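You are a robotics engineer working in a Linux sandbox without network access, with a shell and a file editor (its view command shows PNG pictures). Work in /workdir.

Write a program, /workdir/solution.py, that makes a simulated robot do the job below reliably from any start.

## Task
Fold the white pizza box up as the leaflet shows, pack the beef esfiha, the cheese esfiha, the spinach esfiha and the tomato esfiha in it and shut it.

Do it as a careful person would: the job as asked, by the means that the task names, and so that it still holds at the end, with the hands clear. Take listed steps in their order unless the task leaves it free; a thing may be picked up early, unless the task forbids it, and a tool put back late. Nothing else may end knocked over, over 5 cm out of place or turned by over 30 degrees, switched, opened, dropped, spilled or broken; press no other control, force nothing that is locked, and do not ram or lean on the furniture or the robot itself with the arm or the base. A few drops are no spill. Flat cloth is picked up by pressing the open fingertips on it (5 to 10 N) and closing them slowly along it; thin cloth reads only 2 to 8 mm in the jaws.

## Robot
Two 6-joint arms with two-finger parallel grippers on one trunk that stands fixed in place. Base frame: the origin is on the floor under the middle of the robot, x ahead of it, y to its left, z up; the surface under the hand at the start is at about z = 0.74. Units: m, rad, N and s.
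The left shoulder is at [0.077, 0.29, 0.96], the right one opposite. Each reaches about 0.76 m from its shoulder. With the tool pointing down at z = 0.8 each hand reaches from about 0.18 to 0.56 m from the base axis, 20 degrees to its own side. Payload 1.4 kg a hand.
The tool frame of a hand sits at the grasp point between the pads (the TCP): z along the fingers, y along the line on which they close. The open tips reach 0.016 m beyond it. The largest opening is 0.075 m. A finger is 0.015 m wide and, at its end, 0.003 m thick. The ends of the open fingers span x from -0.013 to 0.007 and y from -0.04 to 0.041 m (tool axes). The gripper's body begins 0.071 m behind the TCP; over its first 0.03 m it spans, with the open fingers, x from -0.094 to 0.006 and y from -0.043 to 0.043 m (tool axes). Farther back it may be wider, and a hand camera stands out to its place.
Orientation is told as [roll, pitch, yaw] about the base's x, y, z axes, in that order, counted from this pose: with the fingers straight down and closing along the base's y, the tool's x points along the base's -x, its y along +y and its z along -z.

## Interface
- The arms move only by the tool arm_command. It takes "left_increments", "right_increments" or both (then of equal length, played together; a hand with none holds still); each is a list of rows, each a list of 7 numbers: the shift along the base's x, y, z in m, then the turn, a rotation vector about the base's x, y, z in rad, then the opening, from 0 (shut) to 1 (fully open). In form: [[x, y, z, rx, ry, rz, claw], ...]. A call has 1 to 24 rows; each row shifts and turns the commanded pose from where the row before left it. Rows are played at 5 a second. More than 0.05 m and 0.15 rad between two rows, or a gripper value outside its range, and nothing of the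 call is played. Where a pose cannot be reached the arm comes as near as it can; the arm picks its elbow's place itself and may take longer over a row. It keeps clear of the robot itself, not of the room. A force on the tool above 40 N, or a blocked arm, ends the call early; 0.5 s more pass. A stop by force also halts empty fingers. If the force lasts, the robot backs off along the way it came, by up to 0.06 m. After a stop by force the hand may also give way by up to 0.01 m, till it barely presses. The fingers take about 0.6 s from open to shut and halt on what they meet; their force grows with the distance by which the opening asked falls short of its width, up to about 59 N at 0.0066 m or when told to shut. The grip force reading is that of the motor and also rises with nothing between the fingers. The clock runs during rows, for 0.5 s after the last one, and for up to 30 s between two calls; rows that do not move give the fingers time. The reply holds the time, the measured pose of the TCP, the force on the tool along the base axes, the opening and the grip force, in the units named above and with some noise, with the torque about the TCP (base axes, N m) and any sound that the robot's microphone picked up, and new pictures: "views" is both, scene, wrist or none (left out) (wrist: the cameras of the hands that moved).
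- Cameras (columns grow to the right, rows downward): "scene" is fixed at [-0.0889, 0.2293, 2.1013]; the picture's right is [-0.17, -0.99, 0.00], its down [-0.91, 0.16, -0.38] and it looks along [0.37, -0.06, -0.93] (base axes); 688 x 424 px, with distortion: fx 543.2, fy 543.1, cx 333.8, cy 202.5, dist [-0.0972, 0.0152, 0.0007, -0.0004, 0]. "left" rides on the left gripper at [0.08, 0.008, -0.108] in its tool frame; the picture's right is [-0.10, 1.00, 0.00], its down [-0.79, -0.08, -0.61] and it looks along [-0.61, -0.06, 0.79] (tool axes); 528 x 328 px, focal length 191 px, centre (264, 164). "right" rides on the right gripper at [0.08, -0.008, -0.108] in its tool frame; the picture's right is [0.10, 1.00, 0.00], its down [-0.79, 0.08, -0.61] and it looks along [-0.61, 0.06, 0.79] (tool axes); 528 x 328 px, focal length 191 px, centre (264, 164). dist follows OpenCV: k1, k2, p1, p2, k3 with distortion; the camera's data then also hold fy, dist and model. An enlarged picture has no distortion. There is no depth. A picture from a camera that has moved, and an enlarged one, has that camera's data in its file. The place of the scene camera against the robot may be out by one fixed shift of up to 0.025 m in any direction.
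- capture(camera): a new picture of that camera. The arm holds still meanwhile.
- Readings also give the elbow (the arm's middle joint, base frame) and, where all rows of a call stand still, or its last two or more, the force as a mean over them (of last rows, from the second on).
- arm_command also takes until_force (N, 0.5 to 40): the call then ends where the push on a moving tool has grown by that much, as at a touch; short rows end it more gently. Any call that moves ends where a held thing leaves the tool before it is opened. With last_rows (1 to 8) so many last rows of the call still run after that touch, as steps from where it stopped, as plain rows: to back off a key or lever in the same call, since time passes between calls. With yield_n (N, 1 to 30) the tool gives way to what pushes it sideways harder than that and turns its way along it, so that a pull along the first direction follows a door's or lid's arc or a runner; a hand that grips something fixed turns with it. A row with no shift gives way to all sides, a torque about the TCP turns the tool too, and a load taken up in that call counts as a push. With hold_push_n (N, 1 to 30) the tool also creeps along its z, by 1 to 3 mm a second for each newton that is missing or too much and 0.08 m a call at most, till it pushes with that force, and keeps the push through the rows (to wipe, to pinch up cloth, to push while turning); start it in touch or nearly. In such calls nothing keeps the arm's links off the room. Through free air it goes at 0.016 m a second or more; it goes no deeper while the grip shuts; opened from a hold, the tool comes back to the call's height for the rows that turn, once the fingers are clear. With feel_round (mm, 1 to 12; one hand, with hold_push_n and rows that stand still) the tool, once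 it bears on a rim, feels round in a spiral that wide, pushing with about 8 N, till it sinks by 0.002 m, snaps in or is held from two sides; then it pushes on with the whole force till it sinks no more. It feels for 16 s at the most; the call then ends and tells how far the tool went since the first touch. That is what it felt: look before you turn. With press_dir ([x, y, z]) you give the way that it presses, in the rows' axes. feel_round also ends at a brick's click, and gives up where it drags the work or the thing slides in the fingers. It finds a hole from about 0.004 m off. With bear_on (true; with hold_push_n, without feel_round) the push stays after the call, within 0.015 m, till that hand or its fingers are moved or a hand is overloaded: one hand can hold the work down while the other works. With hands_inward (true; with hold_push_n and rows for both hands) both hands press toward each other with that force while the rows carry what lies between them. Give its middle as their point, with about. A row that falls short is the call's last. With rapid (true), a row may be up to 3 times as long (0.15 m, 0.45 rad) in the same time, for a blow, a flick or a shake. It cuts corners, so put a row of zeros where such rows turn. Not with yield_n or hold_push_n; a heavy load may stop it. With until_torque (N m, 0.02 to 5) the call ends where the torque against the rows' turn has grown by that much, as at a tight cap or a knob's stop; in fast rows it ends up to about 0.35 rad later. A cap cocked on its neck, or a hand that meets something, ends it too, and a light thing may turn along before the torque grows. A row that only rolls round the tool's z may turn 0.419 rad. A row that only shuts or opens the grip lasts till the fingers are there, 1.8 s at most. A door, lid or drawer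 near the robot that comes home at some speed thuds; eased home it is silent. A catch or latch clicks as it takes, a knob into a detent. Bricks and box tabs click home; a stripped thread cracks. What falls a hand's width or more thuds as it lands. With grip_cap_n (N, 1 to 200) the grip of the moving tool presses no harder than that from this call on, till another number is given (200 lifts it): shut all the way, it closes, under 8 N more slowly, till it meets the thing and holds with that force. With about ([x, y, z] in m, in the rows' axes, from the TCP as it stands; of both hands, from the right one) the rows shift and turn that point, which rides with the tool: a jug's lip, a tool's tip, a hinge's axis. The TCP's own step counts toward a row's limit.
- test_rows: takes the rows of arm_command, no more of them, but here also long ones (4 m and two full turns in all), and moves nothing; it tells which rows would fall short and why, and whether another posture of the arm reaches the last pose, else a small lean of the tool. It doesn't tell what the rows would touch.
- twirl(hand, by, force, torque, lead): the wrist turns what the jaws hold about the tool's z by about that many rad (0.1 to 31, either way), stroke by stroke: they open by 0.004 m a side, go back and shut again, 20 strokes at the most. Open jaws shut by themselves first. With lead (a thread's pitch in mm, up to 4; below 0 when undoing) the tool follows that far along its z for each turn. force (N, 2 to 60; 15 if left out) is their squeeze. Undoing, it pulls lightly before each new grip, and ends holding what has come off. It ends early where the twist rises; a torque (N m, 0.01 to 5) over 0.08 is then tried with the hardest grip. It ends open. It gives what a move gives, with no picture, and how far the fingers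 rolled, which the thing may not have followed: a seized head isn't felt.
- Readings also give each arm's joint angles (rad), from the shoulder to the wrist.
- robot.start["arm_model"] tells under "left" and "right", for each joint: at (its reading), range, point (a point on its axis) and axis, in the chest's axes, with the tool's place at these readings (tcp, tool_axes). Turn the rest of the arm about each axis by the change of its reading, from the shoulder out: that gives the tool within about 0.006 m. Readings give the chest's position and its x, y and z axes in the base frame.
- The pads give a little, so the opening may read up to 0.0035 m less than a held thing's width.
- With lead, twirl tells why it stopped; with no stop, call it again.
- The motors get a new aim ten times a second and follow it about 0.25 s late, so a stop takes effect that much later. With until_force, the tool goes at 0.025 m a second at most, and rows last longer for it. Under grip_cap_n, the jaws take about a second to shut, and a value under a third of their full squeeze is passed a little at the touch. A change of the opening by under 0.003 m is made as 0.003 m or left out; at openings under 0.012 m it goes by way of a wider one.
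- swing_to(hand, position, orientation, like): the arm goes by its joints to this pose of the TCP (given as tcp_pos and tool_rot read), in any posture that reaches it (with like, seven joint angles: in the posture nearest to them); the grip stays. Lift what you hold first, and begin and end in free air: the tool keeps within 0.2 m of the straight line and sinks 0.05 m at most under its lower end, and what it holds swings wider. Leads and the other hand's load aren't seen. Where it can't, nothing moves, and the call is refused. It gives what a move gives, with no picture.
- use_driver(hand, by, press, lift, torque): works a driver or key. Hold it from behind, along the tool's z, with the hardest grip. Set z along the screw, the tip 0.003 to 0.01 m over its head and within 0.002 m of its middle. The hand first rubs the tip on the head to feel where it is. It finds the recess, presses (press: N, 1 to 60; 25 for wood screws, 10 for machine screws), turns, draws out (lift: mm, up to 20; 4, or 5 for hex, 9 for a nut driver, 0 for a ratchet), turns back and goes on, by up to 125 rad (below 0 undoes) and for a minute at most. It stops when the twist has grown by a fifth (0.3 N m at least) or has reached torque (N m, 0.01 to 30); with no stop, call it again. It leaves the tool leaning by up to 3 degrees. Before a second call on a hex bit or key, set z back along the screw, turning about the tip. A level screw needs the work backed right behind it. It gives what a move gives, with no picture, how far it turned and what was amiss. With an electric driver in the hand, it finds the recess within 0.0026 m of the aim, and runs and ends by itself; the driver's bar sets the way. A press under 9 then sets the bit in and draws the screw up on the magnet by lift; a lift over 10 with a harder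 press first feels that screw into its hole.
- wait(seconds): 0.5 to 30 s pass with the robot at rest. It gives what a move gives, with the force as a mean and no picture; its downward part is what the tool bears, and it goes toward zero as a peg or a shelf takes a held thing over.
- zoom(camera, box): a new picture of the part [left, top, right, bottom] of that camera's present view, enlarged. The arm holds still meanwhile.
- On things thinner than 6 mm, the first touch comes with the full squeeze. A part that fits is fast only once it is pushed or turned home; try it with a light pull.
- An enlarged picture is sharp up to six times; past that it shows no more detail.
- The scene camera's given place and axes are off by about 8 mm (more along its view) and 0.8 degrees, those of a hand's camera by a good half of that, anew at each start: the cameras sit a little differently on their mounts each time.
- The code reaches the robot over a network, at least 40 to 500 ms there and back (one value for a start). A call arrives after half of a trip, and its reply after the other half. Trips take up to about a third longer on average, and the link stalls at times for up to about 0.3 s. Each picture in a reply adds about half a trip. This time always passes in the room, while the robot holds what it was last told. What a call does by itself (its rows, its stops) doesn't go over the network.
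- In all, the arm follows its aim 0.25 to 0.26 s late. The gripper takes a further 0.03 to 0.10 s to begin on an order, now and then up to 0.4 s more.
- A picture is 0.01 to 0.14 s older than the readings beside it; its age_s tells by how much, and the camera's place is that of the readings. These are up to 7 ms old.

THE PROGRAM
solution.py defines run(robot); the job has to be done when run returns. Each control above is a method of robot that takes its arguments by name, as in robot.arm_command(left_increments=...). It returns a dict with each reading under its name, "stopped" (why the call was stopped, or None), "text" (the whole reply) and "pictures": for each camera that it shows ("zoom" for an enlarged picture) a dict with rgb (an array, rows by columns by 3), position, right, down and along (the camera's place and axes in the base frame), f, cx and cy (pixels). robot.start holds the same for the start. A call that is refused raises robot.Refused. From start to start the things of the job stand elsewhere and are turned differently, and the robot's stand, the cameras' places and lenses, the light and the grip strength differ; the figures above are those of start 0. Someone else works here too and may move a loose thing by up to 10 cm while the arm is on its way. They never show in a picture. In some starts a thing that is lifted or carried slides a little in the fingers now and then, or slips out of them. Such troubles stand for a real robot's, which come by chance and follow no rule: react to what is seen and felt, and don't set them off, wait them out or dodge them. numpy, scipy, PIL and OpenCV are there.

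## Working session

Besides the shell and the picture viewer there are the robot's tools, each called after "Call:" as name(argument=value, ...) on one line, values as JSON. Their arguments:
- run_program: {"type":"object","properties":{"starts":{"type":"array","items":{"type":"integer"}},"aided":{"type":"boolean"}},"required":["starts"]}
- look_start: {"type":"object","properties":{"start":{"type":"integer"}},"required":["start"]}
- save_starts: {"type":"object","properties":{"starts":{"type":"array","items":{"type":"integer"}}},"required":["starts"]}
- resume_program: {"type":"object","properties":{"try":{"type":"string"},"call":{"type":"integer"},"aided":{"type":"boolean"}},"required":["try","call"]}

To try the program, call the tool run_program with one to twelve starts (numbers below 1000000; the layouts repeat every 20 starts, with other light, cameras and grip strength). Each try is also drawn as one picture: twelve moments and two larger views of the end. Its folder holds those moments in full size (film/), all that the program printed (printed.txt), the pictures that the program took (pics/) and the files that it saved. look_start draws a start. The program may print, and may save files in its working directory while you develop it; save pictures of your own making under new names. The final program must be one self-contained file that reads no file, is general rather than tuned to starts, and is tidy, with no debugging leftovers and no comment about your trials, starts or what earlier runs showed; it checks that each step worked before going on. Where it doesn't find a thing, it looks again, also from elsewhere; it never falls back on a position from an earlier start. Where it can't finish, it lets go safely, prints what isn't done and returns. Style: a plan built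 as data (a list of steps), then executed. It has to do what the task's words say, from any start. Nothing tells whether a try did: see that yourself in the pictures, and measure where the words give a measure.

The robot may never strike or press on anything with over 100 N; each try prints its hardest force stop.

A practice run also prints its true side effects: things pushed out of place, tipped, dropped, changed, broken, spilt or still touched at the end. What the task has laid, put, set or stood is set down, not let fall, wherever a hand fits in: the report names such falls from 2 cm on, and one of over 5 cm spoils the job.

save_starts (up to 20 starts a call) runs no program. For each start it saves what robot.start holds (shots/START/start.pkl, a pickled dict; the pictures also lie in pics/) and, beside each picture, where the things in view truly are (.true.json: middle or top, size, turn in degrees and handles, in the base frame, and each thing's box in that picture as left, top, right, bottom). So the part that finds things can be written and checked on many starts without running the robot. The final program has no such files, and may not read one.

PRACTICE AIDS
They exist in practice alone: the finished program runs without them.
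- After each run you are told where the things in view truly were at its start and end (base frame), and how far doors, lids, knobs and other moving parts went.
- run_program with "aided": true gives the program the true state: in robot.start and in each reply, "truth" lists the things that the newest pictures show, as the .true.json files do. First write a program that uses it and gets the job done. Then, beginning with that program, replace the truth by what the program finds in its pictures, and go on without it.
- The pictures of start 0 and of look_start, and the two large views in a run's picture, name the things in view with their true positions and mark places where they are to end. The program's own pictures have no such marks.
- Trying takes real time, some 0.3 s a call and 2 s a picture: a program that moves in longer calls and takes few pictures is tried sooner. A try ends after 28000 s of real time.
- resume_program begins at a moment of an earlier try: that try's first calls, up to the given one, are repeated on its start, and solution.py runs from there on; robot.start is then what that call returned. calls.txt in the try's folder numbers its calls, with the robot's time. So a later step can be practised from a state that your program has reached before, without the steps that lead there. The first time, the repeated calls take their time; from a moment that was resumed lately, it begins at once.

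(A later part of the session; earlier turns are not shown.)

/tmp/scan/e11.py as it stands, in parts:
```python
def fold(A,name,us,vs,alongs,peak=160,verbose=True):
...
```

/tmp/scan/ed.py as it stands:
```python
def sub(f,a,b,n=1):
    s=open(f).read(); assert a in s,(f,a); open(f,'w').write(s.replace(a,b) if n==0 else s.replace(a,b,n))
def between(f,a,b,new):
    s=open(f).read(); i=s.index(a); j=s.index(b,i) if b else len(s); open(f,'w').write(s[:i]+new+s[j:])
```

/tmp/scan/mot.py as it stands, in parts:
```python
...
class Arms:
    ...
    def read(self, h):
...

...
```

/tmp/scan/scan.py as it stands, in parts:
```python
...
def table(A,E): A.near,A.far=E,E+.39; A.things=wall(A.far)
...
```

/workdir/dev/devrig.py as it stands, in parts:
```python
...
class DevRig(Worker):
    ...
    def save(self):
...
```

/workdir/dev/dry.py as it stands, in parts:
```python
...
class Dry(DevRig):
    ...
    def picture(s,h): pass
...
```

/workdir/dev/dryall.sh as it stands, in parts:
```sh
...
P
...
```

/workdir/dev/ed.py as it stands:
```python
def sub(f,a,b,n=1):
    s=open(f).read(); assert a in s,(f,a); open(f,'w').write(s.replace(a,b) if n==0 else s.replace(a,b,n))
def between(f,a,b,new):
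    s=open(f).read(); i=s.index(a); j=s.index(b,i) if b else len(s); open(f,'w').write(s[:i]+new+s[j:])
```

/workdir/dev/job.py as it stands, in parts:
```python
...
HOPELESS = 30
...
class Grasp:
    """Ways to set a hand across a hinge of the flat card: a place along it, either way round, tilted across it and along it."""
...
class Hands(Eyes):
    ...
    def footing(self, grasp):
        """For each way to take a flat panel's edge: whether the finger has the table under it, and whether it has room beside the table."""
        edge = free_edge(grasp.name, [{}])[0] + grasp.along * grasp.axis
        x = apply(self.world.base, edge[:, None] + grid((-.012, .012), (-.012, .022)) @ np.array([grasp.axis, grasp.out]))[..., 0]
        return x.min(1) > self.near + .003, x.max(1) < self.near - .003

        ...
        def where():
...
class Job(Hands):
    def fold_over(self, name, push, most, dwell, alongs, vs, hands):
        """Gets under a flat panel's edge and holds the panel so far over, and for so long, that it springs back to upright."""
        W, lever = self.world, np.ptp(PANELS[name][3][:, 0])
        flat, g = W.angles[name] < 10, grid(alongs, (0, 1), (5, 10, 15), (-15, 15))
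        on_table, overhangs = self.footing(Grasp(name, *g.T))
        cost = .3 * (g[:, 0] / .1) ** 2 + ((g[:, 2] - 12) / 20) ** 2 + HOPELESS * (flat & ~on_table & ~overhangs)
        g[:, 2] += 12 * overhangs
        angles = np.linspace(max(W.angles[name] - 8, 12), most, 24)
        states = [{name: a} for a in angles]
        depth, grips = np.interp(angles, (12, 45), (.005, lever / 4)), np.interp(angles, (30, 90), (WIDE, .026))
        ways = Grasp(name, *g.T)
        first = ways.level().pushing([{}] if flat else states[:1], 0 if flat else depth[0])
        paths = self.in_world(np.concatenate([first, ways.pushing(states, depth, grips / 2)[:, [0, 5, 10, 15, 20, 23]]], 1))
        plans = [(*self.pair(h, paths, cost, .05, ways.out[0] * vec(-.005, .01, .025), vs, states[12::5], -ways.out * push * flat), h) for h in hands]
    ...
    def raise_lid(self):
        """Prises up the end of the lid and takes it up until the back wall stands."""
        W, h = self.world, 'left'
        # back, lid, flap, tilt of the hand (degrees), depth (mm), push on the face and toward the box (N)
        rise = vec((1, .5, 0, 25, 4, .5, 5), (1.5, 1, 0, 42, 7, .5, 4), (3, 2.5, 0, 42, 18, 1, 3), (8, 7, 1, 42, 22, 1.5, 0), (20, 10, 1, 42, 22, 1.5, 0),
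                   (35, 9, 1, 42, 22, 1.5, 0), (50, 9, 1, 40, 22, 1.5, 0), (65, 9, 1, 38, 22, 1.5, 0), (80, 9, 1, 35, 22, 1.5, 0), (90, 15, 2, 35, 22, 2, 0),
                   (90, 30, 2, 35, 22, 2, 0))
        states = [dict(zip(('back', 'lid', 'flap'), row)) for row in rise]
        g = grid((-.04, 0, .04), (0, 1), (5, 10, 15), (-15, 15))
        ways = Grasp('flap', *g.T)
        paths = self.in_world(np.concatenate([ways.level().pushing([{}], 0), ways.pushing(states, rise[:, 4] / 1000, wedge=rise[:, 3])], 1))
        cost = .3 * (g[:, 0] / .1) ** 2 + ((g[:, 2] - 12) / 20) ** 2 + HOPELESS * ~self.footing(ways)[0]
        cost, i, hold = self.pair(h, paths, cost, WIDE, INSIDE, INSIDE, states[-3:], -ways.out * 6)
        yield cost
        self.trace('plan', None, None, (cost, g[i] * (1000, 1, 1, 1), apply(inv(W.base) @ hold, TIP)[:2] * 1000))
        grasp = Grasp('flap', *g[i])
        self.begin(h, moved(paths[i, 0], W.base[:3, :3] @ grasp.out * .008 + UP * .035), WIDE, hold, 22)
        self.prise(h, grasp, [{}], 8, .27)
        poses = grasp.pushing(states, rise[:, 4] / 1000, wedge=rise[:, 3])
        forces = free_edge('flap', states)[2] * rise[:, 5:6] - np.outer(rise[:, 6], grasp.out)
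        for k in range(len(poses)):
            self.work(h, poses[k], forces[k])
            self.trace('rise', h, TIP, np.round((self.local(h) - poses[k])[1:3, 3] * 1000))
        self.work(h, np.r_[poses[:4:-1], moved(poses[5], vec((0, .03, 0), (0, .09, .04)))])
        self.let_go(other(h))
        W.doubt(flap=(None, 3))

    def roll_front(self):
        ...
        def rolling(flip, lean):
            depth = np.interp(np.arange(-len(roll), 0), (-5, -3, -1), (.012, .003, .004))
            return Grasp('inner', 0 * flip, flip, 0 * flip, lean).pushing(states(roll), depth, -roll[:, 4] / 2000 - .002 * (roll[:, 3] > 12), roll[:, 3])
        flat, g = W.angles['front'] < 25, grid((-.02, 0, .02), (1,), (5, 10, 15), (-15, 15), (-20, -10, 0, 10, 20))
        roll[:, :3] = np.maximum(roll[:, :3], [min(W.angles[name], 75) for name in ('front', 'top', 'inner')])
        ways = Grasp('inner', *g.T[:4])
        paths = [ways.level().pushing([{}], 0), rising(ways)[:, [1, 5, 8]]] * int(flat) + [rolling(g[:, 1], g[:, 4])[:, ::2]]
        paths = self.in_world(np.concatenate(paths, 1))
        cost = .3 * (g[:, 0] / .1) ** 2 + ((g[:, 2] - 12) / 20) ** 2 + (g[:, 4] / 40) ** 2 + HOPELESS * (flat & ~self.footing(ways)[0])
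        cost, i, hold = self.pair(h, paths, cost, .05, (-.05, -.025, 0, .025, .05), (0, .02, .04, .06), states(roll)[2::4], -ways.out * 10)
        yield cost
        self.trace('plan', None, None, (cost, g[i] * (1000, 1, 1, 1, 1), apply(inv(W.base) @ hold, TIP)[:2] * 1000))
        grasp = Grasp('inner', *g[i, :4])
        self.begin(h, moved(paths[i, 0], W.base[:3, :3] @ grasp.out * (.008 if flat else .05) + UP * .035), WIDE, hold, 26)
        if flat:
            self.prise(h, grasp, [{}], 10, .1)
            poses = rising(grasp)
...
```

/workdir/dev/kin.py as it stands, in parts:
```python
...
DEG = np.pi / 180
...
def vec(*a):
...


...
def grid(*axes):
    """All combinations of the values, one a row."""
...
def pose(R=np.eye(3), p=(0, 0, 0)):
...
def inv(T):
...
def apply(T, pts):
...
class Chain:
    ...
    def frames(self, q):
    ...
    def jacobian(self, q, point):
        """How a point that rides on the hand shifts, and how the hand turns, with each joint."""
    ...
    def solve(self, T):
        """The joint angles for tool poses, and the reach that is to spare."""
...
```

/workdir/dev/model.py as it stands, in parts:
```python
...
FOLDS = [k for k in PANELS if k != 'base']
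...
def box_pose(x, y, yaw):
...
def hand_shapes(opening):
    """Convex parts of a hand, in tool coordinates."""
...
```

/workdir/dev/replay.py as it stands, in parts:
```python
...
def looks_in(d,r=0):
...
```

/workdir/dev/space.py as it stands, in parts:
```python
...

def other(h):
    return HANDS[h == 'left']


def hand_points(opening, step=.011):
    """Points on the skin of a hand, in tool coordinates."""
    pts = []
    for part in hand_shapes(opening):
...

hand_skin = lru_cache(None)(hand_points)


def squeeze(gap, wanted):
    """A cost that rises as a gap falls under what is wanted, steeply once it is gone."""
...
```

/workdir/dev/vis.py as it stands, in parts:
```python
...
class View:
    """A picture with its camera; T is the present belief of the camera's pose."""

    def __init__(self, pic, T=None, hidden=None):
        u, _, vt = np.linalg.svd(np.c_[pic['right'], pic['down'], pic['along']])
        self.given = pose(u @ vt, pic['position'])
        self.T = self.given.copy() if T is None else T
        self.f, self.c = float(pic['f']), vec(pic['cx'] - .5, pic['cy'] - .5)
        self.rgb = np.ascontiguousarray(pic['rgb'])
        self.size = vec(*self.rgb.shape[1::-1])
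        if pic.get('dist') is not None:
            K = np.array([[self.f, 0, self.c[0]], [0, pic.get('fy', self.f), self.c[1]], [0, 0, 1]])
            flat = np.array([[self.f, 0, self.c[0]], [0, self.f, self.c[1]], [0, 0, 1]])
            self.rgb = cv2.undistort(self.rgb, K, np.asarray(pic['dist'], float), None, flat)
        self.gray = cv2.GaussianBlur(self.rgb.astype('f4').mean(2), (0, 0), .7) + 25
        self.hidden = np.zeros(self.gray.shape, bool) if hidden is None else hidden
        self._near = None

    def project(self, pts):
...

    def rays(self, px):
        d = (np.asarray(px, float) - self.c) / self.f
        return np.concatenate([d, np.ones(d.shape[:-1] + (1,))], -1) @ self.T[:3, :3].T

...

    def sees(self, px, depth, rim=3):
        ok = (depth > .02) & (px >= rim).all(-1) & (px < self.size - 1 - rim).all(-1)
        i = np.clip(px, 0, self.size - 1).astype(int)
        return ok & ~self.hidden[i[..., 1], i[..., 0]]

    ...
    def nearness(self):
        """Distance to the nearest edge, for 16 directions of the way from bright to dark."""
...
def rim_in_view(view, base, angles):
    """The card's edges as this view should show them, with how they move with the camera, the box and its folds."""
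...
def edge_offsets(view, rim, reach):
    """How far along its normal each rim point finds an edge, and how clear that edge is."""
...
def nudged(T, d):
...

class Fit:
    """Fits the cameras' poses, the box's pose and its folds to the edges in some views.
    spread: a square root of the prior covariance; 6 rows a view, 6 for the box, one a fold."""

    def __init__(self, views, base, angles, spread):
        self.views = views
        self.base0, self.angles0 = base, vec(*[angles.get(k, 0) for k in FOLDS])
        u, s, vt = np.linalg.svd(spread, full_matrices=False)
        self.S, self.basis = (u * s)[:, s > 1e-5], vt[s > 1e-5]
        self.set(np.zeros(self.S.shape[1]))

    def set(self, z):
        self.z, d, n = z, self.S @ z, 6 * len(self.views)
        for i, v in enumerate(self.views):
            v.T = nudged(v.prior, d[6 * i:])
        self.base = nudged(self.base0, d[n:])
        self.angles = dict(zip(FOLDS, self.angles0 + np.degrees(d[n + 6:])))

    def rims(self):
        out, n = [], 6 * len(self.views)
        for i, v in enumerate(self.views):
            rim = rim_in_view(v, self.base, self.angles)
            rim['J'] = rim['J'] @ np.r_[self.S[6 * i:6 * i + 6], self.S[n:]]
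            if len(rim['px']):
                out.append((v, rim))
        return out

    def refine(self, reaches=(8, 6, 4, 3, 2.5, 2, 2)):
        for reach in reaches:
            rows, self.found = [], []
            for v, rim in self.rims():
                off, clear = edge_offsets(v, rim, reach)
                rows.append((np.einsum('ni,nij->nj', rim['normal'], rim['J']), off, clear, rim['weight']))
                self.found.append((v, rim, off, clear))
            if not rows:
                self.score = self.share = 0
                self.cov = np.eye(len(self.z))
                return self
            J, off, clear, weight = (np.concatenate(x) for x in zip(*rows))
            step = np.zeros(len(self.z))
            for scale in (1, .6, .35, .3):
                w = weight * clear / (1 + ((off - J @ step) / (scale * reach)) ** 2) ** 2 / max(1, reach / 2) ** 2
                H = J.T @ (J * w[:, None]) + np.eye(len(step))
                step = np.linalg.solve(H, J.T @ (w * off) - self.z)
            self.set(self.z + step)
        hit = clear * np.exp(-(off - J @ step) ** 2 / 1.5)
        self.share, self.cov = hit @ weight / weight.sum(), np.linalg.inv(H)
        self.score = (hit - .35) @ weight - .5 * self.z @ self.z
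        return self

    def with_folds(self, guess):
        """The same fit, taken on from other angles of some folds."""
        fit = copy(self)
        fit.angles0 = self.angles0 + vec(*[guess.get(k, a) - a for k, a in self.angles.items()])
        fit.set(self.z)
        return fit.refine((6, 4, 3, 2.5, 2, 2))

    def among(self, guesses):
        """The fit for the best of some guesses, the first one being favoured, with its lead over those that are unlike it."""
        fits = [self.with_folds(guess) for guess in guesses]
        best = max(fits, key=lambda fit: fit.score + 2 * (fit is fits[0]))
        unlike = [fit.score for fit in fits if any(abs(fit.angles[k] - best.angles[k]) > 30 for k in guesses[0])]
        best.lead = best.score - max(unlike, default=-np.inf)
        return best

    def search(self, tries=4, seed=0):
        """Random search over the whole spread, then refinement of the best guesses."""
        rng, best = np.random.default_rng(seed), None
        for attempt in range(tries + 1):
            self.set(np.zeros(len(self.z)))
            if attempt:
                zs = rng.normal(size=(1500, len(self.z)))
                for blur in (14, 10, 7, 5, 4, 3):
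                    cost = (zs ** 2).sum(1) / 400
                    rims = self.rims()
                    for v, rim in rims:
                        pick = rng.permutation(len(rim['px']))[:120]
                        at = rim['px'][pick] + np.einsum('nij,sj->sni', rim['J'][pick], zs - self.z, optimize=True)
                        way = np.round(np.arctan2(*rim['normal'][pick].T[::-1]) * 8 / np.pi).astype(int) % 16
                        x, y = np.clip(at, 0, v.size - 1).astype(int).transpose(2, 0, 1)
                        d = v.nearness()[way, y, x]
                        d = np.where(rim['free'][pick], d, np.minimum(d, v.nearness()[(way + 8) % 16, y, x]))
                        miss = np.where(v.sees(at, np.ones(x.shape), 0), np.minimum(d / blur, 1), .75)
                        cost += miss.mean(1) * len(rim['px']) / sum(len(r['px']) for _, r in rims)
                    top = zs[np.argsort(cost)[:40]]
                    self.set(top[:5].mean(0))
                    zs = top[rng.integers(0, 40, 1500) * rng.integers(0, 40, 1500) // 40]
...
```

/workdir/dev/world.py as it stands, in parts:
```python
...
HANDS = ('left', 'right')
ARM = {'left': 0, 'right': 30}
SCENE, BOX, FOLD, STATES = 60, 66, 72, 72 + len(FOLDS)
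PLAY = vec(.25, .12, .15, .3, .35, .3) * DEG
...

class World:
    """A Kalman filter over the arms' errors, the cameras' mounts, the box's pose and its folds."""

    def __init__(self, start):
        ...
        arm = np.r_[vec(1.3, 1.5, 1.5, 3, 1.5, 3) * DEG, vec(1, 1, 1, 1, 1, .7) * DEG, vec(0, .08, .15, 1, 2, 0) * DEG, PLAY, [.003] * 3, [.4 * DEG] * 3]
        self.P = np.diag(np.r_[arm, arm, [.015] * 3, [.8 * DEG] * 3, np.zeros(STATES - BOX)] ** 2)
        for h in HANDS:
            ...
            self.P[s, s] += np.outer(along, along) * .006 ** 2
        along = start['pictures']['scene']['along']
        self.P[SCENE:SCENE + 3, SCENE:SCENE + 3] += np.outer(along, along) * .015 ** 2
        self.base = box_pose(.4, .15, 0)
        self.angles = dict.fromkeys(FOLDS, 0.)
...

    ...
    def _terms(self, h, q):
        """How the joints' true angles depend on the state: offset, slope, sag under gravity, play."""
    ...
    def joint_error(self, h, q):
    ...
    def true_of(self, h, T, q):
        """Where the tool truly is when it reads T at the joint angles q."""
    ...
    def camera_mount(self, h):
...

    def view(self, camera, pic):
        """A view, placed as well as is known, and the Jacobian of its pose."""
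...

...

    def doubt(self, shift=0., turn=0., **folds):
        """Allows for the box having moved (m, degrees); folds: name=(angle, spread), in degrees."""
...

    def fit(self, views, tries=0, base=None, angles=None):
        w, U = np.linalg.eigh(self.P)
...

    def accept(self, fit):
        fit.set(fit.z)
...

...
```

```bash
cd /workdir/dev && cat find.py devlib.py devrig.py e21.py t47.py; cat dry.py | head -80
```

```text
from space import *

FOOD_RADIUS, FOOD_HEIGHT, FOOD_FLOOR = .027, .017, TABLE + .004
# Each filling's red less green and green less blue, as shares of the crust's red less blue. Glare leaves these as they are.
FILLINGS = {'beef': (.4, .1), 'cheese': (.3, 1), 'spinach': (-.4, .45), 'tomato': (1.15, .1)}
FOOD_POINTS = np.vstack([spin(UP, np.arange(0, 360, 15)) @ vec(r, 0, FOOD_HEIGHT) for r in (.009, .018, FOOD_RADIUS)])
TRAY = vec(.15, .0775)
TRAY_CORNERS = vec((1, 1, 1), (-1, 1, 1), (-1, -1, 1), (1, -1, 1)) * (*TRAY, .006)
TRAY_SIDES = np.roll(TRAY_CORNERS, -1, 0) - TRAY_CORNERS
TRAY_RIM = (TRAY_CORNERS[:, None] + TRAY_SIDES[:, None] * np.linspace(.01, .99, 30)[:, None]).reshape(-1, 3)


def brightening(views, xs, things):
    """How much brighter the bare table gets at each x, for each y in each view; nan where it is not seen."""
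    ys, steps = np.arange(-.35, .62, .005), []
    bare = cKDTree(things[:, :2]).query(grid(xs, ys), distance_upper_bound=.012)[0].reshape(len(xs), -1) > 1
    for v in views:
        (before, seen), (behind, seen_too) = (v.from_above(xs + d, ys, TABLE) for d in (-.005, .005))
        steps.append(np.where(seen & seen_too & bare, np.clip(np.log((behind.mean(2) + 10) / (before.mean(2) + 10)), -.7, .7), np.nan))
    return np.hstack(steps)


def foot_of_stands(views, card):
    """Where the bright leaflets rise from the table behind the card, or None."""
    xs = np.arange(card[:, 0].max() - .01, .95, .002)
    steps = brightening(views, xs, card)
    step = np.nansum(steps, 1) / (np.isfinite(steps).sum(1) + 25)
    return xs[step.argmax()] if step.max() > .15 else None


def table_edge(views, things, far):
    """Where the table's top follows on its dark front; the robot's own front if no edge is to be seen."""
    xs = np.arange(.17, far - .3, .002)
    steps = brightening(views, xs, things)
    nearly = maximum_filter1d(np.nan_to_num(steps), 5, axis=0)
    step = vec(*(np.percentile(row[seen], 35) if seen.sum() > 30 else 0 for row, seen in zip(nearly, np.isfinite(steps))))
    return xs[step > .9 * step.max()].mean() if step.max() > .305 else PLATFORM[1][0]


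def find_food(view, far):
    """The esfihas that a view shows whole and not too aslant: filling -> place. They are the round blots of colour of their size."""
    step = .0015
    xs, ys = np.arange(.1, far + .04, step), np.arange(-.55, .45, step)
    rgb, seen = view.from_above(xs, ys, FOOD_FLOOR + FOOD_HEIGHT * .55)
    light = rgb.sum(2)
    rgb = (rgb + 4) / np.median(rgb[seen & (light >= np.percentile(light[seen], 80))] + 4, axis=0)
    blots = binary_fill_holes(cv2.morphologyEx(np.uint8((rgb.min(2) < .7 * rgb.max(2)) & seen), cv2.MORPH_CLOSE, np.ones((5, 5))))
    offsets = grid(*[np.arange(-25, 26)] * 2).reshape(51, 51, 2) * step
    r = np.linalg.norm(offsets, axis=2) / FOOD_RADIUS
    disc, round_it = r < .95, (r > 1.15) & (r < 1.35)
    match = cv2.filter2D(np.float32(blots), -1, np.float32(disc / disc.sum() - round_it / round_it.sum()))[25:-25, 25:-25]
    found = {}
    while match.max() > .6:
        i, j = np.unravel_index(match.argmax(), match.shape)
        match[max(i - 25, 0):i + 26, max(j - 25, 0):j + 26] = 0
        patch = np.s_[i:i + 51, j:j + 51]
        off = offsets[blots[patch] & (r < 1.3)].mean(0)
        at = np.r_[off + (xs[i + 25], ys[j + 25]), FOOD_FLOOR]
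        ray = unit(at - view.T[:3, 3])
        on_top = np.linalg.norm(offsets - off + ray[:2] / ray[2] * FOOD_HEIGHT * .4, axis=2) / FOOD_RADIUS
        filling, crust = (np.median(rgb[patch][part], axis=0) for part in (on_top < .55, (on_top > .8) & (on_top < .97)))
        if seen[patch][r < 1].mean() > .93 and ray[2] < -.55 and .65 < crust[1] / crust[0] < 1 and crust[2] < .9 * crust[1]:
            hue = -np.diff(filling) / (crust[0] - crust[2])
            found.setdefault(min(FILLINGS, key=lambda k: np.linalg.norm(hue - FILLINGS[k])), at)
    return found


def find_tray(view, food):
    """The tray's pose: where its outline lies best on the view's edges, under the esfihas."""
    g = grid(*[np.arange(-.09, .091, .006)] * 2, np.radians(np.arange(-90, 90, 3)))
    places = box_pose(*(g + np.r_[food.mean(0)[:2], 0]).T)
    places = places[(np.abs(apply(inv(places), food)[..., :2]) < TRAY - .02).all((1, 2))]
    return best_places(view, places, TRAY_RIM, np.repeat(TRAY_SIDES, 30, 0), np.zeros(120, bool), .008, 1)[0] if len(places) else None


def food_shift(before, after, at):
    """How far the esfiha that one view shows at this place lies off it in another view, however aslant."""
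    then, now = (view.from_above(at[0] + steps, at[1] + steps, FOOD_FLOOR + FOOD_HEIGHT * .6)[0]
                 for view, steps in ((before, np.arange(-15, 16) * .002), (after, np.arange(-40, 41) * .002)))
    match = cv2.matchTemplate(now, then, cv2.TM_CCOEFF_NORMED)
    return vec(*np.unravel_index(match.argmax(), match.shape), 25) * .002 - .05
from world import *
TN={'left side':'sideN','right side':'sideF','left front ear':'fearN','right front ear':'fearF','left back ear':'bearN','right back ear':'bearF','front wall':'front','wall top':'top','inner wall':'inner','back wall':'back','lid':'lid','left lid wing':'wingN','right lid wing':'wingF','lid flap':'flap'}
def things(r):
    t=r.get('truth') or []
    return {x['name']:x for x in (t['things'] if isinstance(t,dict) else t)}
def true_angles(r):
    return {TN.get(k[16:],k[16:]):x['now'] for k,x in things(r).items() if 'now' in x}
def true_box(r):
    T=things(r)
    if 'white pizza box' not in T: return None
    b=T['white pizza box']; src=[[0,0]]; dst=[b['centre'][:2]]
    for k,p in (('left side',(-.0915,0)),('right side',(.0915,0)),('front wall',(0,-.0966)),('back wall',(0,.0966))):
        if 'white pizza box '+k in T: src.append(p); dst.append(T['white pizza box '+k]['pivot'][:2])
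    src=np.array(src,float); dst=np.array(dst); yaw=np.radians(b['yaw'])
    if len(src)>2:
        a=src-src.mean(0); c=dst-dst.mean(0)
        yaw=np.arctan2((a[:,0]*c[:,1]-a[:,1]*c[:,0]).sum(),(a*c).sum())
    t=dst.mean(0)-rot([0,0,yaw])[:2,:2]@src.mean(0)
    return box_pose(t[0],t[1],yaw)
def draw(fit_or_view, base=None, angles=None, found=None):
    v=fit_or_view; im=v.rgb.copy()
    im[v.hidden]=im[v.hidden]//2+np.uint8([0,0,60])
    rim=rim_in_view(v,base,angles)
    if len(rim['px']):
        off,clear=edge_offsets(v,rim,2)
        for p,o,c in zip(rim['px'],off,clear):
            cv2.circle(im,tuple(np.int32(np.round(p))),1,(0,220,0) if c>.3 and abs(o)<1.2 else (255,0,0),-1)
    return im
def sheet(ims,cols,path='/tmp/a.png',w=None):
    h,w0=ims[0].shape[:2]; w=w or w0; h=h*w//w0
    ims=[cv2.resize(i,(w,h),interpolation=cv2.INTER_AREA) for i in ims]
    while len(ims)%cols: ims.append(0*ims[0])
    cv2.imwrite(path,np.vstack([np.hstack(ims[i:i+cols]) for i in range(0,len(ims),cols)])[...,::-1])
from devlib import *
from steps import *
import pickle, os, time
np.set_printoptions(linewidth=200, suppress=True, precision=1, legacy='1.25')
class DevRig(Worker):
    mute=('prise','felt','in','rise','roll','down','carry','tuck','home','twisted','over','see','locate','tips','place')
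    cheat=loud=False
    def __init__(self, robot, resume=None):
        self.log=[]; self.spent={}; self.n=0; self.known={}; self.out=open('trace.txt','w'); self.brief=open('brief.txt','w')
        if resume:
            d=pickle.load(open(resume,'rb'))
            class Fake: start=d['start']
            Job.__init__(self,Fake); self.robot=robot; self.start=d['start']
            for k,v in d['world'].items(): setattr(self.world,k,v)
            for k,v in d['rig'].items():
                if k not in('mute','things','carrying','loud'): setattr(self,k,v)
            if 'left_tcp_pos' in robot.start: self.last=robot.start; self.world.note(robot.start)
        else:
            Job.__init__(self,robot); self.start=robot.start
        self.reply=robot.start; self.t0=time.time()
    def p(self,*a,quiet=False):
        print(*a,file=self.out,flush=True)
        if not quiet: print(*a,file=self.brief,flush=True)
        if str(a[0]).startswith(('GAVE','TIME')) or self.loud and not quiet: print(*a)
    def mark(self,name):
        w={k:v for k,v in vars(self.world).items() if k not in('chain',)}
        r={k:v for k,v in vars(self).items() if k not in('brief','spent','robot','world','log','start','out','reply','last','t0')}
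        pickle.dump(dict(start=self.start,world=w,rig=r),open(f'state_{self.n}.pkl','wb')); self.p(f'== {name} @{self.n} {time.time()-self.t0:.0f}s')
    def call(self,name,**kw):
        W=self.world
        before=dict(x=W.x.copy(),P=W.P.astype('f4'),base=W.base.copy(),angles=dict(W.angles),seen_at=dict(W.seen_at)) if name in('capture','zoom') else None
        t=time.time(); r=Job.call(self,name,**kw); self.n+=1; self.spent[name]=self.spent.get(name,0)+time.time()-t
        self.log.append((self.n,name,{k:v for k,v in kw.items() if 'incr' not in k},{k:v for k,v in r.items() if k!='pictures'},before,r.get('pictures'),{h:a.copy() for h,a in self.aim.items()}))
        self.reply=r
        if r.get('stopped'): self.p('STOP',self.n,r['stopped'][:90])
        for line in r['text'].split('\n'):
            if any(w in line.lower() for w in('sound','click','thud','heard','out of reach')): self.p('HEARD',self.n,line.replace('hand out of reach, approached as far as the arm can','')[:100],quiet='reach' in line)
        for k,x in things(r).items():
            if 'esfiha' in k or k=='white pizza box':
                c=vec(*x['centre']); d=c-self.known.get(k,c); self.known[k]=c
                if np.linalg.norm(d)>.012: self.p('MOVED',self.n,k[:11],np.round(d*1000),quiet=bool(self.carrying))
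        return r
    def tip(self,h,point=TIP):
        return apply(inv(self.world.base)@self.tool(h),point)*1000+[0,0,1.5]
    def angs(self):
        old=getattr(self,'_angs',{}); new=true_angles(self.reply); ch={k:a for k,a in new.items() if abs(a-old.get(k,0))>1}
        self._angs={**old,**ch}; return ' '.join('%s=%d'%(k,round(a)) for k,a in ch.items())
    def off(self):
        B=true_box(self.reply); W=self.world
        return '' if B is None else np.r_[(W.base-B)[:2,3]*1000,np.degrees(rotvec(W.base[:3,:3]@B[:3,:3].T)[2])]
    def trace(self,tag,h,point,extra):
        q=tag in self.mute
        if tag=='food': extra=' '.join('%s%s'%(k[0],np.round((p-self.known.get(k+' esfiha',p))[:2]*1000)) for k,p in self.food.items())
        if tag=='table': extra='%.3f %.3f'%extra
        if h is None: self.p(self.n,tag,extra,self.off() if tag in('see','locate') else '',quiet=q); return
        self.p(self.n,tag,h[0],self.tip(h,point),'F',np.round(self.world.base[:3,:3].T@self.last[h+'_force']),extra,self.angs(),self.off(),quiet=q)
    def survey(self,*a):
        r=Worker.survey(self,*a); W=self.world
        old=getattr(self,'_told',{}); T=true_angles(self.reply) or W.angles
        self.p(self.n,'box',np.round(np.r_[W.base[:2,3]*1000,np.degrees(rotvec(W.base[:3,:3])[2])]),self.off(),' '.join('%s=%d(%+d)'%(k,round(a),round(W.angles[k]-a)) for k,a in T.items() if abs(a-old.get(k,0))>2 or abs(W.angles[k]-a)>6)); self._told={**old,**T}
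        if self.cheat: sync(self)
        return r
    def attempt(self,step,cost):
        self.mark(f'{step.words} {cost:.1f}'); Worker.attempt(self,step,cost)
    def go_on(self,first=None,last=99):
        try:
            if first is None: self.prepare()
            for stage in PLAN[first or 0:last]: self.take(stage)
            self.mark('end')
        except Trouble as e: self.p('GAVE UP',e)
        finally: self.save()
    def back_off(self):
        import sys; self.p(self.n,'BACK OFF',str(sys.exc_info()[1])[:80]); Worker.back_off(self)
    def save(self):
        self.p('TIME %.0f cpu %.0f sim %.0f'%(time.time()-self.t0,time.process_time(),self.last['time_s']),{k:round(v) for k,v in self.spent.items()})
        pickle.dump(self.log,open('log.pkl','wb'))
def sync(A):
    B=true_box(A.reply)
    if B is not None: A.world.base=B
    A.world.angles.update(true_angles(A.reply))
def resumed(robot,run,n=None):
    import glob
    files=glob.glob(f'/workdir/runs/{run:03d}_*/state_{n if n else "*"}.pkl'); q=np.r_[robot.start['left_joint angles'],robot.start['right_joint angles']]
    def far(f):
        w=pickle.load(open(f,'rb'))['world']['q']; return np.abs(np.r_[w['left'],w['right']]-q[JOINTS+[7+j for j in JOINTS]]).max()
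    f=min(files,key=far); A=DevRig(robot,resume=f); A.p('from',f,round(far(f),3)); A.angs(); return A
def run(robot):
    DevRig(robot).go_on()
from dry import *
from t42 import truth
import sys
E=[.205,.155,.155,.305,.155,.255,.305,.205,.255,.255,.355,.305,.305,.155,.255,.255,.305,.155,.205,.255]
def setup(s):
    A=Dry(Fake(s)); T=things(truth(s)); A.world.base=true_box(truth(s)); A.near,A.far=E[s],E[s]+.39
    A.food={k:vec(*T[k+' esfiha']['centre'][:2],FOOD_FLOOR) for k in FILLINGS if k+' esfiha' in T}
    if 'esfiha tray' in T: t=T['esfiha tray']; A.tray=box_pose(*t['centre'][:2],(t['yaw']+90)*DEG)
    A.world.see_tips=lambda *a: True
    return A
if __name__=='__main__':
  for s in map(int,sys.argv[1:]):
    print('#########',s); A=setup(s); A.mute+=('pinched','gripped','shift','scoop')
    try: A.learn_arm('left'); A.learn_arm('right')
    except Trouble as e: print('calib',e)
    A.go_on(0)
from devrig import *
class Fake:
    def __init__(s,n): s.start=pickle.load(open(f'/workdir/shots/{n}/start.pkl','rb'))
class Dry(DevRig):
    def keep_to(self,*a): pass
    def latch(self,*a): pass
    loud=True; packing=False
    def carry(s,*a):
        s.packing=True; DevRig.carry(s,*a); s.packing=False
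    """No robot: the arms do just what they are told."""
    def call(s,name,**kw):
        s.n+=1
        for h in HANDS: s.world.q[h]=s.world.chain[h].solve(s.aim[h])[0]; s.world.read[h]=s.aim[h].copy()
        s.reply={}; s.last={**s.last,'right_opening':.054 if s.packing else .0022,'left_opening':.0022}; return {'stopped':None,'text':'','pictures':{'zoom':None}}
    def feel(s,*a): pass
    def prise(s,*a): pass
    def see(s,*a): pass
    def picture(s,h): pass
    def locate(s,*a): return namedtuple('F','lead')(99)
    def close_in(s,h,name,pick): return pick
    def food_in(s,v): return s.food
    def mark(s,name): s.p('==',name,'%.0fs'%(time.time()-s.t0))
    def save(s): pass
```

```bash
cd /workdir/dev && python3 - <<'P'
from ed import *
sub('job.py','''"""For each way to take a flat panel's edge: whether the finger has the table under it, and whether it has room beside the table."""''','''"""For each way to take a flat panel's edge: a cost for want of table under the finger, and whether the finger has room beside the table."""''')
sub('job.py','return x.min(1) > self.near + .003, x.max(1) < self.near - .003','return 2 * squeeze(x.min(1) - self.near + .007, .01), x.max(1) < self.near - .003')
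sub('job.py','on_table, overhangs = self.footing(Grasp(name, *g.T))','brink, overhangs = self.footing(Grasp(name, *g.T))')
sub('job.py','+ HOPELESS * (flat & ~on_table & ~overhangs)','+ brink * (flat & ~overhangs)')
sub('job.py','+ HOPELESS * ~self.footing(ways)[0]','+ self.footing(ways)[0]')
sub('job.py','+ HOPELESS * (flat & ~self.footing(ways)[0])','+ self.footing(ways)[0] * flat')
P
./dryall.sh 10 0 1 2 4 7 13 15 17 18 2>&1 | cut -c1-250
```

```text
10: near side 2.4 2.4; far side 21.6 >0.5; far front ear 1.9 >1.0; near wing 17.3 >1.4; far wing 13.1 >0.7 END
0: roll front 9.8 >0.2 END
1: near side 30.0 >0.8; far back ear 30.0 >1.2; far wing 10.7 >0.5 END
2: near side 30.0 >0.8; far back ear 30.0 >1.2; far wing 10.8 >0.5 END
4: near side 5.3 >0.8; far front ear 2.0 >0.9; far wing 30.0 >0.5; near wing 30.0 >1.5 END
7: far wing 30.0 >0.7 END
13: far front ear 26.1 >0.9; near wing 4.1 >1.1; far wing 30.0 >0.5 END
15: near wing 2.7 >1.5 END
17: far side 7.5 >0.8; far front ear 12.4 >0.9; near wing 4.1 >1.1; far wing 30.0 >0.5 END
18: far side 25.7 >0.5 END
```

```bash
cd /workdir/dev && F="kin.py model.py vis.py world.py space.py find.py rig.py eyes.py job.py steps.py main.py"; cat $F > /tmp/all.py; python3 - <<'P'
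import ast,re,collections
src=open('/tmp/all.py').read(); t=ast.parse(src)
names=collections.Counter(re.findall(r'[A-Za-z_]\w*',src))
for n in ast.walk(t):
    if isinstance(n,(ast.FunctionDef,ast.ClassDef)) and names[n.name]<2: print('def',n.name)
    if isinstance(n,ast.Name) and isinstance(n.ctx,ast.Store) and names[n.id]<2: print('name',n.id)
    if isinstance(n,ast.Attribute) and isinstance(n.ctx,ast.Store) and names[n.attr]<3: print('attr',n.attr,names[n.attr])
P
python3 -m pyflakes --version; python3 -m pycodestyle --version; python3 --version
python3 - <<'P'
import pickle
for s in range(20):
    st=pickle.load(open(f'/workdir/shots/{s}/start.pkl','rb')); print(s,[(h,st['pictures'][h].get('dist'),round(st['pictures'][h]['f'])) for h in('left','right')],end='; ')
P
grep -n "\.fit(\|Fit(" $F; cat replay.py | head -50; cat t80.py
```

```text
def run
def on_level
attr base0 2
attr basis 2
attr chance 2
Python 3.13.15
0 [('left', None, 191), ('right', None, 191)]; 1 [('left', None, 191), ('right', None, 191)]; 2 [('left', None, 191), ('right', None, 191)]; 3 [('left', None, 191), ('right', None, 191)]; 4 [('left', None, 191), ('right', None, 191)]; 5 [('left', None, 191), ('right', None, 191)]; 6 [('left', None, 191), ('right', None, 191)]; 7 [('left', None, 191), ('right', None, 191)]; 8 [('left', None, 191), ('right', None, 191)]; 9 [('left', None, 191), ('right', None, 191)]; 10 [('left', None, 191), ('right', None, 191)]; 11 [('left', None, 191), ('right', None, 191)]; 12 [('left', None, 191), ('right', None, 191)]; 13 [('left', None, 191), ('right', None, 191)]; 14 [('left', None, 191), ('right', None, 191)]; 15 [('left', None, 191), ('right', None, 191)]; 16 [('left', None, 191), ('right', None, 191)]; 17 [('left', None, 191), ('right', None, 191)]; 18 [('left',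 None, 191), ('right', None, 191)]; 19 [('left', None, 191), ('right', None, 191)]; world.py:122:        fit = Fit(views, self.base if base is None else base, angles or self.angles, np.hstack([A @ L, noise]))
eyes.py:30:        best = W.fit([view], 2)
eyes.py:36:            elsewhere = max((W.fit([view], 1, T) for T in starts), key=lambda fit: fit.score)
eyes.py:43:                fit = W.fit([view], int(best.share < .66), best.base, {**best.angles, **guess})
eyes.py:144:        fit = W.fit([self.picture(h)], 1)
from devrig import *
import glob, copy
def looks(runs):
    for r in runs:
        for d in sorted(glob.glob(f'/workdir/runs/{r:03d}_*')):
            yield from looks_in(d,r)
def looks_in(d,r=0):
    if not os.path.exists(d+'/log.pkl'): return
    S=sorted(glob.glob(d+'/state_*.pkl'))
    s=int(d.split('start')[1]); start=pickle.load(open(S[0],'rb'))['start'] if S else pickle.load(open(f'/workdir/shots/{s}/start.pkl','rb'))
    last=None
    for e in pickle.load(open(d+'/log.pkl','rb')):
        n,name,kw,rep,before,pics=e[:6]
        if 'left_tcp_pos' in rep: last=rep
        if name=='capture' and before is not None and last is not None:
            W=World(start); W.note(last)
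            for k,v in before.items(): setattr(W,k,copy.deepcopy(v))
            W.P=W.P.astype(float)
            yield r,n,W,kw['camera'],pics[kw['camera']],rep
from replay import *
import sys, multiprocessing as mp
STEP={s.words:s for st in PLAN for s in st}
def job(d):
    txt=open(d+'/trace.txt').read(); want={}; out=[]
    for blk in txt.split('== ')[1:]:
        words=re.sub(r' [\d.]+ @.*','',blk.split('\n')[0]); st=STEP.get(words)
        if not st or not st.folds: continue
        L=blk.split('\n'); k=max([i for i,l in enumerate(L) if ' plan ' in l or 'BACK OFF' in l] or [0])
        if words.startswith('shut'): k=max([i for i,l in enumerate(L) if ' home ' in l or 'BACK OFF' in l] or [0])
        for j,l in enumerate([l for l in L[k:] if ' locate ' in l][:2]): want[int(l.split()[0])]=st,j
    for r,n,W,h,pic,rep in looks_in(d):
        if n not in want: continue
        st,j=want[n]; v=W.view(h,pic); name=next(iter(st.folds)); T=true_angles(rep)
        guesses=[dict(zip(st.folds,a)) for a in zip(*st.folds.values())]
        best=W.fit([v],2)
        if best.share<.66:
            B=true_box(rep)
            for g in guesses:
                f=W.fit([v],1,moved(B,vec(.008,0,0)) if B is not None and np.linalg.norm((B-W.base)[:2,3])>.03 else best.base,{**best.angles,**g})
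                if f.score>best.score+2: best=f
        fits=[best.with_folds(g) for g in [{k:W.angles[k] for k in st.folds}]+guesses]
        b=max(fits,key=lambda f:f.score+2*(f is fits[0]))
        far=[f for f in fits if max(abs(f.angles[k]-b.angles[k]) for k in st.folds)>30]
        rv=max(far,key=lambda f:f.score,default=None)
        out.append((st.words[:24],j,d[-2:],n,round(b.angles[name]),round(T.get(name,-99)),round(b.score-rv.score,1) if rv else 99,round(rv.angles[name]) if rv else 0))
    return out
if __name__=='__main__':
    with mp.Pool(6) as p: R=sum(p.map(job,sorted(sum([glob.glob(f'/workdir/runs/{r}_*') for r in sys.argv[1:]],[]))),[])
    pickle.dump(R,open('/tmp/R.pkl','wb'))
    for w in sorted({r[0] for r in R}):
        rs=sorted([r for r in R if r[0]==w],key=lambda r:r[6])
        print(w,'leads',' '.join('%g'%round(r[6]) +("'" if r[1] else '') for r in rs),'| wrong',[r[2:] for r in rs if r[5]!=-99 and abs(r[4]-r[5])>8])
python3.13: No module named pyflakes
python3.13: No module named pycodestyle
```

```bash
cd /workdir/dev && mkdir -p old1 && cp *.py old1/ && cat > t82.py <<'P'
from replay import *
import sys
out=[]
for i,(r,n,W,h,pic,rep) in enumerate(looks_in('/workdir/runs/082_start22')):
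    if i%5: continue
    v=W.view(h,pic); f=W.fit([v] if 'old' in os.getcwd() else v,1); W.accept(f)
    out.append(np.r_[f.score,f.share*100,W.base[:2,3]*1000,list(W.angles.values()),W.x[:60]*1000,np.diag(W.P)[:60]**.5*1000])
np.save(sys.argv[1],np.array(out))
P
cp t82.py old1/; (cd old1 && python3 t82.py /tmp/ref.npy)
python3 - <<'P'
from ed import *
# vis
sub('vis.py','def __init__(self, pic, T=None, hidden=None):','def __init__(self, pic, T=None):')
between('vis.py',"        if pic.get('dist') is not None:","        self.gray = ","")
sub('vis.py',"np.zeros(self.gray.shape, bool) if hidden is None else hidden","np.zeros(self.gray.shape, bool)")
between('vis.py',"    def rays(self, px):","    def sees(","")
s=open('vis.py').read(); s=s[:s.index('class Fit:')]+'''class Fit:
    """Fits a camera's pose, the box's pose and its folds to the edges in a view.
    spread: a square root of the prior covariance, with 6 rows for the camera, 6 for the box and one for each fold."""

    def __init__(self, view, base, angles, spread):
        self.view, self.base0, self.angles0 = view, base, vec(*[angles[k] for k in FOLDS])
        u, s, vt = np.linalg.svd(spread, full_matrices=False)
        self.S, self.basis = (u * s)[:, s > 1e-5], vt[s > 1e-5]
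        self.set(np.zeros(self.S.shape[1]))

    def set(self, z):
        self.z, d = z, self.S @ z
        self.view.T, self.base = nudged(self.view.prior, d), nudged(self.base0, d[6:])
        self.angles = dict(zip(FOLDS, self.angles0 + np.degrees(d[12:])))

    def rim(self):
        rim = rim_in_view(self.view, self.base, self.angles)
        return {**rim, 'J': rim['J'] @ self.S}

    def refine(self, reaches=(8, 6, 4, 3, 2.5, 2, 2)):
        """Draws the card's edges onto those in the view, from ever closer. share: the part of them that is found."""
        for reach in reaches:
            rim = self.rim()
            if not len(rim['px']):
                self.score, self.share, self.cov = 0, 0, np.eye(len(self.z))
                return self
            off, clear = edge_offsets(self.view, rim, reach)
            J, weight, step = np.einsum('ni,nij->nj', rim['normal'], rim['J']), rim['weight'], np.zeros(len(self.z))
            for scale in (1, .6, .35, .3):
                w = weight * clear / (1 + ((off - J @ step) / (scale * reach)) ** 2) ** 2 / max(1, reach / 2) ** 2
                H = J.T @ (J * w[:, None]) + np.eye(len(step))
                step = np.linalg.solve(H, J.T @ (w * off) - self.z)
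            self.set(self.z + step)
        hit = clear * np.exp(-(off - J @ step) ** 2 / 1.5)
        self.share, self.cov = hit @ weight / weight.sum(), np.linalg.inv(H)
        self.score = (hit - .35) @ weight - .5 * self.z @ self.z
        return self

    def with_folds(self, guess):
        """The same fit, taken on from other angles of some folds."""
        fit = copy(self)
        fit.angles0 = self.angles0 + vec(*[guess.get(k, a) - a for k, a in self.angles.items()])
        fit.set(self.z)
        return fit.refine((6, 4, 3, 2.5, 2, 2))

    def among(self, guesses):
        """The fit for the best of some guesses, the first one being favoured, with its lead over those that are unlike it."""
        fits = [self.with_folds(guess) for guess in guesses]
        best = max(fits, key=lambda fit: fit.score + 2 * (fit is fits[0]))
        unlike = [fit.score for fit in fits if any(abs(fit.angles[k] - best.angles[k]) > 30 for k in guesses[0])]
        best.lead = best.score - max(unlike, default=-np.inf)
        return best

    def misses(self, zs, blur, rng):
        """For many guesses at once: how far, on the whole, the card's edges lie from any in the view."""
        rim, near = self.rim(), self.view.nearness()
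        if not len(rim['px']):
            return 0
        pick = rng.permutation(len(rim['px']))[:120]
        at = rim['px'][pick] + np.einsum('nij,sj->sni', rim['J'][pick], zs - self.z, optimize=True)
        way = np.round(np.arctan2(*rim['normal'][pick].T[::-1]) * 8 / np.pi).astype(int) % 16
        x, y = np.clip(at, 0, self.view.size - 1).astype(int).transpose(2, 0, 1)
        d = np.minimum(near[way, y, x], np.where(rim['free'][pick], np.inf, near[way - 8, y, x]))
        return np.where(self.view.sees(at, np.ones(x.shape), 0), np.minimum(d / blur, 1), .75).mean(1)

    def search(self, rounds):
        """The best of the fits that start from the belief itself and from some random searches over the whole spread."""
        rng, best = np.random.default_rng(0), (self.refine().score, self.z)
        for _ in range(rounds):
            self.set(np.zeros(len(self.z)))
            zs = rng.normal(size=(1500, len(self.z)))
            for blur in (14, 10, 7, 5, 4, 3):
                top = zs[np.argsort((zs ** 2).sum(1) / 400 + self.misses(zs, blur, rng))[:40]]
                self.set(top[:5].mean(0))
                zs = top[rng.integers(0, 40, 1500) * rng.integers(0, 40, 1500) // 40]
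                zs = zs + rng.normal(size=(1500, 40)) @ (top - top.mean(0)) * .09 + .03 * rng.normal(size=zs.shape)
            self.set(top[0])
            best = max(best, (self.refine().score, self.z), key=lambda found: found[0])
        self.set(best[1])
        return self.refine((2,))
'''
open('vis.py','w').write(s)
# world
sub('world.py',"SCENE, BOX, FOLD, STATES = 60, 66, 72, 72 + len(FOLDS)","BOX, FOLD, STATES = 60, 66, 66 + len(FOLDS)")
sub('world.py',"np.r_[arm, arm, [.015] * 3, [.8 * DEG] * 3, np.zeros(STATES - BOX)]","np.r_[arm, arm, np.zeros(STATES - BOX)]")
between('world.py',"        along = start['pictures']['scene']['along']","        self.base = box_pose(.4","")
between('world.py',"    def view(self, camera, pic):","    def doubt(",'''    def view(self, h, pic):
        """A hand's view, placed as well as is known, with the Jacobian of its pose. The joints' play is forgotten as they move."""
        v, q, i = View(pic), self.q[h], ARM[h]
        keep, s = np.exp(-np.abs(q - self.seen_at[h]) / .6 - .05), slice(i + 18, i + 24)
        self.seen_at[h] = q
        self.x[s] *= keep
        self.P[s] *= keep[:, None]
        self.P[:, s] *= keep
        self.P[s, s] += np.diag(PLAY ** 2 * (1 - keep ** 2))
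        tool = self.true_of(h, v.given @ inv(self.mount[h]), q)
        v.T = v.prior = tool @ self.camera_mount(h)
        v.A = np.zeros((6, STATES))
        v.A[:, i:i + 24] = np.tile(self.chain[h].jacobian(q + self.joint_error(h, q), v.T[:3, 3]), 4) * self._terms(h, q).ravel()
        v.A[:, i + 24:i + 30] = np.kron(np.eye(2), tool[:3, :3])
        v.hidden = self._robot_in(v, h)
        return v

    def _robot_in(self, v, own):
        """The part of a hand's view that the robot hides."""
        mask = np.zeros(v.gray.shape, 'u1')
        parts = [grid((.1, .165), (y, y + .09), (.775, .875)) for y in np.arange(-.45, .44, .09)]
        parts += [apply(self.tool(own), shape) for shape in hand_shapes(self.opening[own])[:-2]]
        h, ball = other(own), grid(*[(-.036, .036)] * 3)
        tool, ch = self.tool(h), self.chain[h]
        P = [apply(f, p) for f, p in zip(ch.frames(self.q[h] + self.joint_error(h, self.q[h])), ch.points)]
        parts += [apply(tool, shape) for shape in hand_shapes(self.opening[h])]
        parts += [np.r_[a + ball, b + ball] for a, b in zip(P, P[1:] + [apply(tool, [-.045, 0, -.15])])]
        for part in parts:
            px, depth = v.project(part)
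            if (depth > .02).sum() > 2:
                hull = cv2.convexHull(np.int32(np.clip(px[depth > .02], -5000, 5000)))
                cv2.fillConvexPoly(mask, hull, 1)
                cv2.polylines(mask, [hull], True, 1, int(np.clip(.007 * v.f / depth.max(), 3, 40)))
        return mask > 0

''')
between('world.py',"    def fit(self, views","    def accept(",'''    def fit(self, view, rounds, base=None, angles=None):
        """Fits a view, from the present belief or from another pose and other folds of the box, with so many rounds of search."""
        w, U = np.linalg.eigh(self.P)
        L, A = U * np.sqrt(np.maximum(w, 0)), np.vstack([view.A, np.eye(STATES)[BOX:]])
        noise = np.eye(len(A), 6) * ([.0003] * 3 + [.08 * DEG] * 3)
        fit = Fit(view, self.base if base is None else base, angles or self.angles, np.hstack([A @ L, noise]))
        fit.gain = L @ fit.basis[:, :STATES].T
        return fit.search(rounds) if rounds else fit.refine()

''')
sub('world.py','''

class World:''','''

def other(h):
    return HANDS[h == 'left']


class World:''')
sub('space.py','''def other(h):
    return HANDS[h == 'left']


def hand_points(opening, step=.011):''','''@lru_cache(None)
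def hand_skin(opening, step=.011):''')
sub('space.py','''hand_skin = lru_cache(None)(hand_points)


''','')
s=open('eyes.py').read().replace('W.fit([view],','W.fit(view,').replace('W.fit([self.picture(h)],','W.fit(self.picture(h),'); open('eyes.py','w').write(s)
sub('replay.py',"            W.P=W.P.astype(float)\n","            W.P=W.P.astype(float)\n            if len(W.x)>STATES: k=np.r_[:60,66:len(W.x)]; W.x,W.P=W.x[k],W.P[np.ix_(k,k)]\n")
sub('devrig.py',"            for k,v in d['rig'].items():","            W=self.world\n            if len(W.x)>STATES: k=np.r_[:60,66:len(W.x)]; W.x,W.P=W.x[k],W.P[np.ix_(k,k)]\n            for k,v in d['rig'].items():")
P
sed -i 's/W.fit(\[v\],/W.fit(v,/g' t80.py t78.py
python3 t82.py /tmp/new.npy; python3 -c "
import numpy as np; np.set_printoptions(precision=2,suppress=True,linewidth=200)
a,b=np.load('/tmp/ref.npy'),np.load('/tmp/new.npy'); print(a.shape); print(np.abs(a-b).max(1)); print(a[:,0]-b[:,0])"; sed -n 1,22p vis.py
```

```text
(16, 138)
[nan nan nan nan nan nan nan nan nan nan nan nan nan nan nan nan]
[ 0.   -0.   -0.01  0.   -0.01  0.    0.    0.   -0.02 -0.   11.25 -0.    0.   -0.    0.   -0.  ]
from model import *


class View:
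    """A picture with its camera; T is the present belief of the camera's pose."""

    def __init__(self, pic, T=None):
        u, _, vt = np.linalg.svd(np.c_[pic['right'], pic['down'], pic['along']])
        self.given = pose(u @ vt, pic['position'])
        self.T = self.given.copy() if T is None else T
        self.f, self.c = float(pic['f']), vec(pic['cx'] - .5, pic['cy'] - .5)
        self.rgb = np.ascontiguousarray(pic['rgb'])
        self.size = vec(*self.rgb.shape[1::-1])
        self.gray = cv2.GaussianBlur(self.rgb.astype('f4').mean(2), (0, 0), .7) + 25
        self.hidden = np.zeros(self.gray.shape, bool)
        self._near = None

    def project(self, pts):
        q = apply(inv(self.T), pts)
        return q[..., :2] / np.maximum(q[..., 2:], 1e-3) * self.f + self.c, q[..., 2]

    def sees(self, px, depth, rim=3):/workdir/dev/old1/t82.py:7: RuntimeWarning: invalid value encountered in sqrt
  out.append(np.r_[f.score,f.share*100,W.base[:2,3]*1000,list(W.angles.values()),W.x[:60]*1000,np.diag(W.P)[:60]**.5*1000])
/workdir/dev/t82.py:7: RuntimeWarning: invalid value encountered in sqrt
  out.append(np.r_[f.score,f.share*100,W.base[:2,3]*1000,list(W.angles.values()),W.x[:60]*1000,np.diag(W.P)[:60]**.5*1000])
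```

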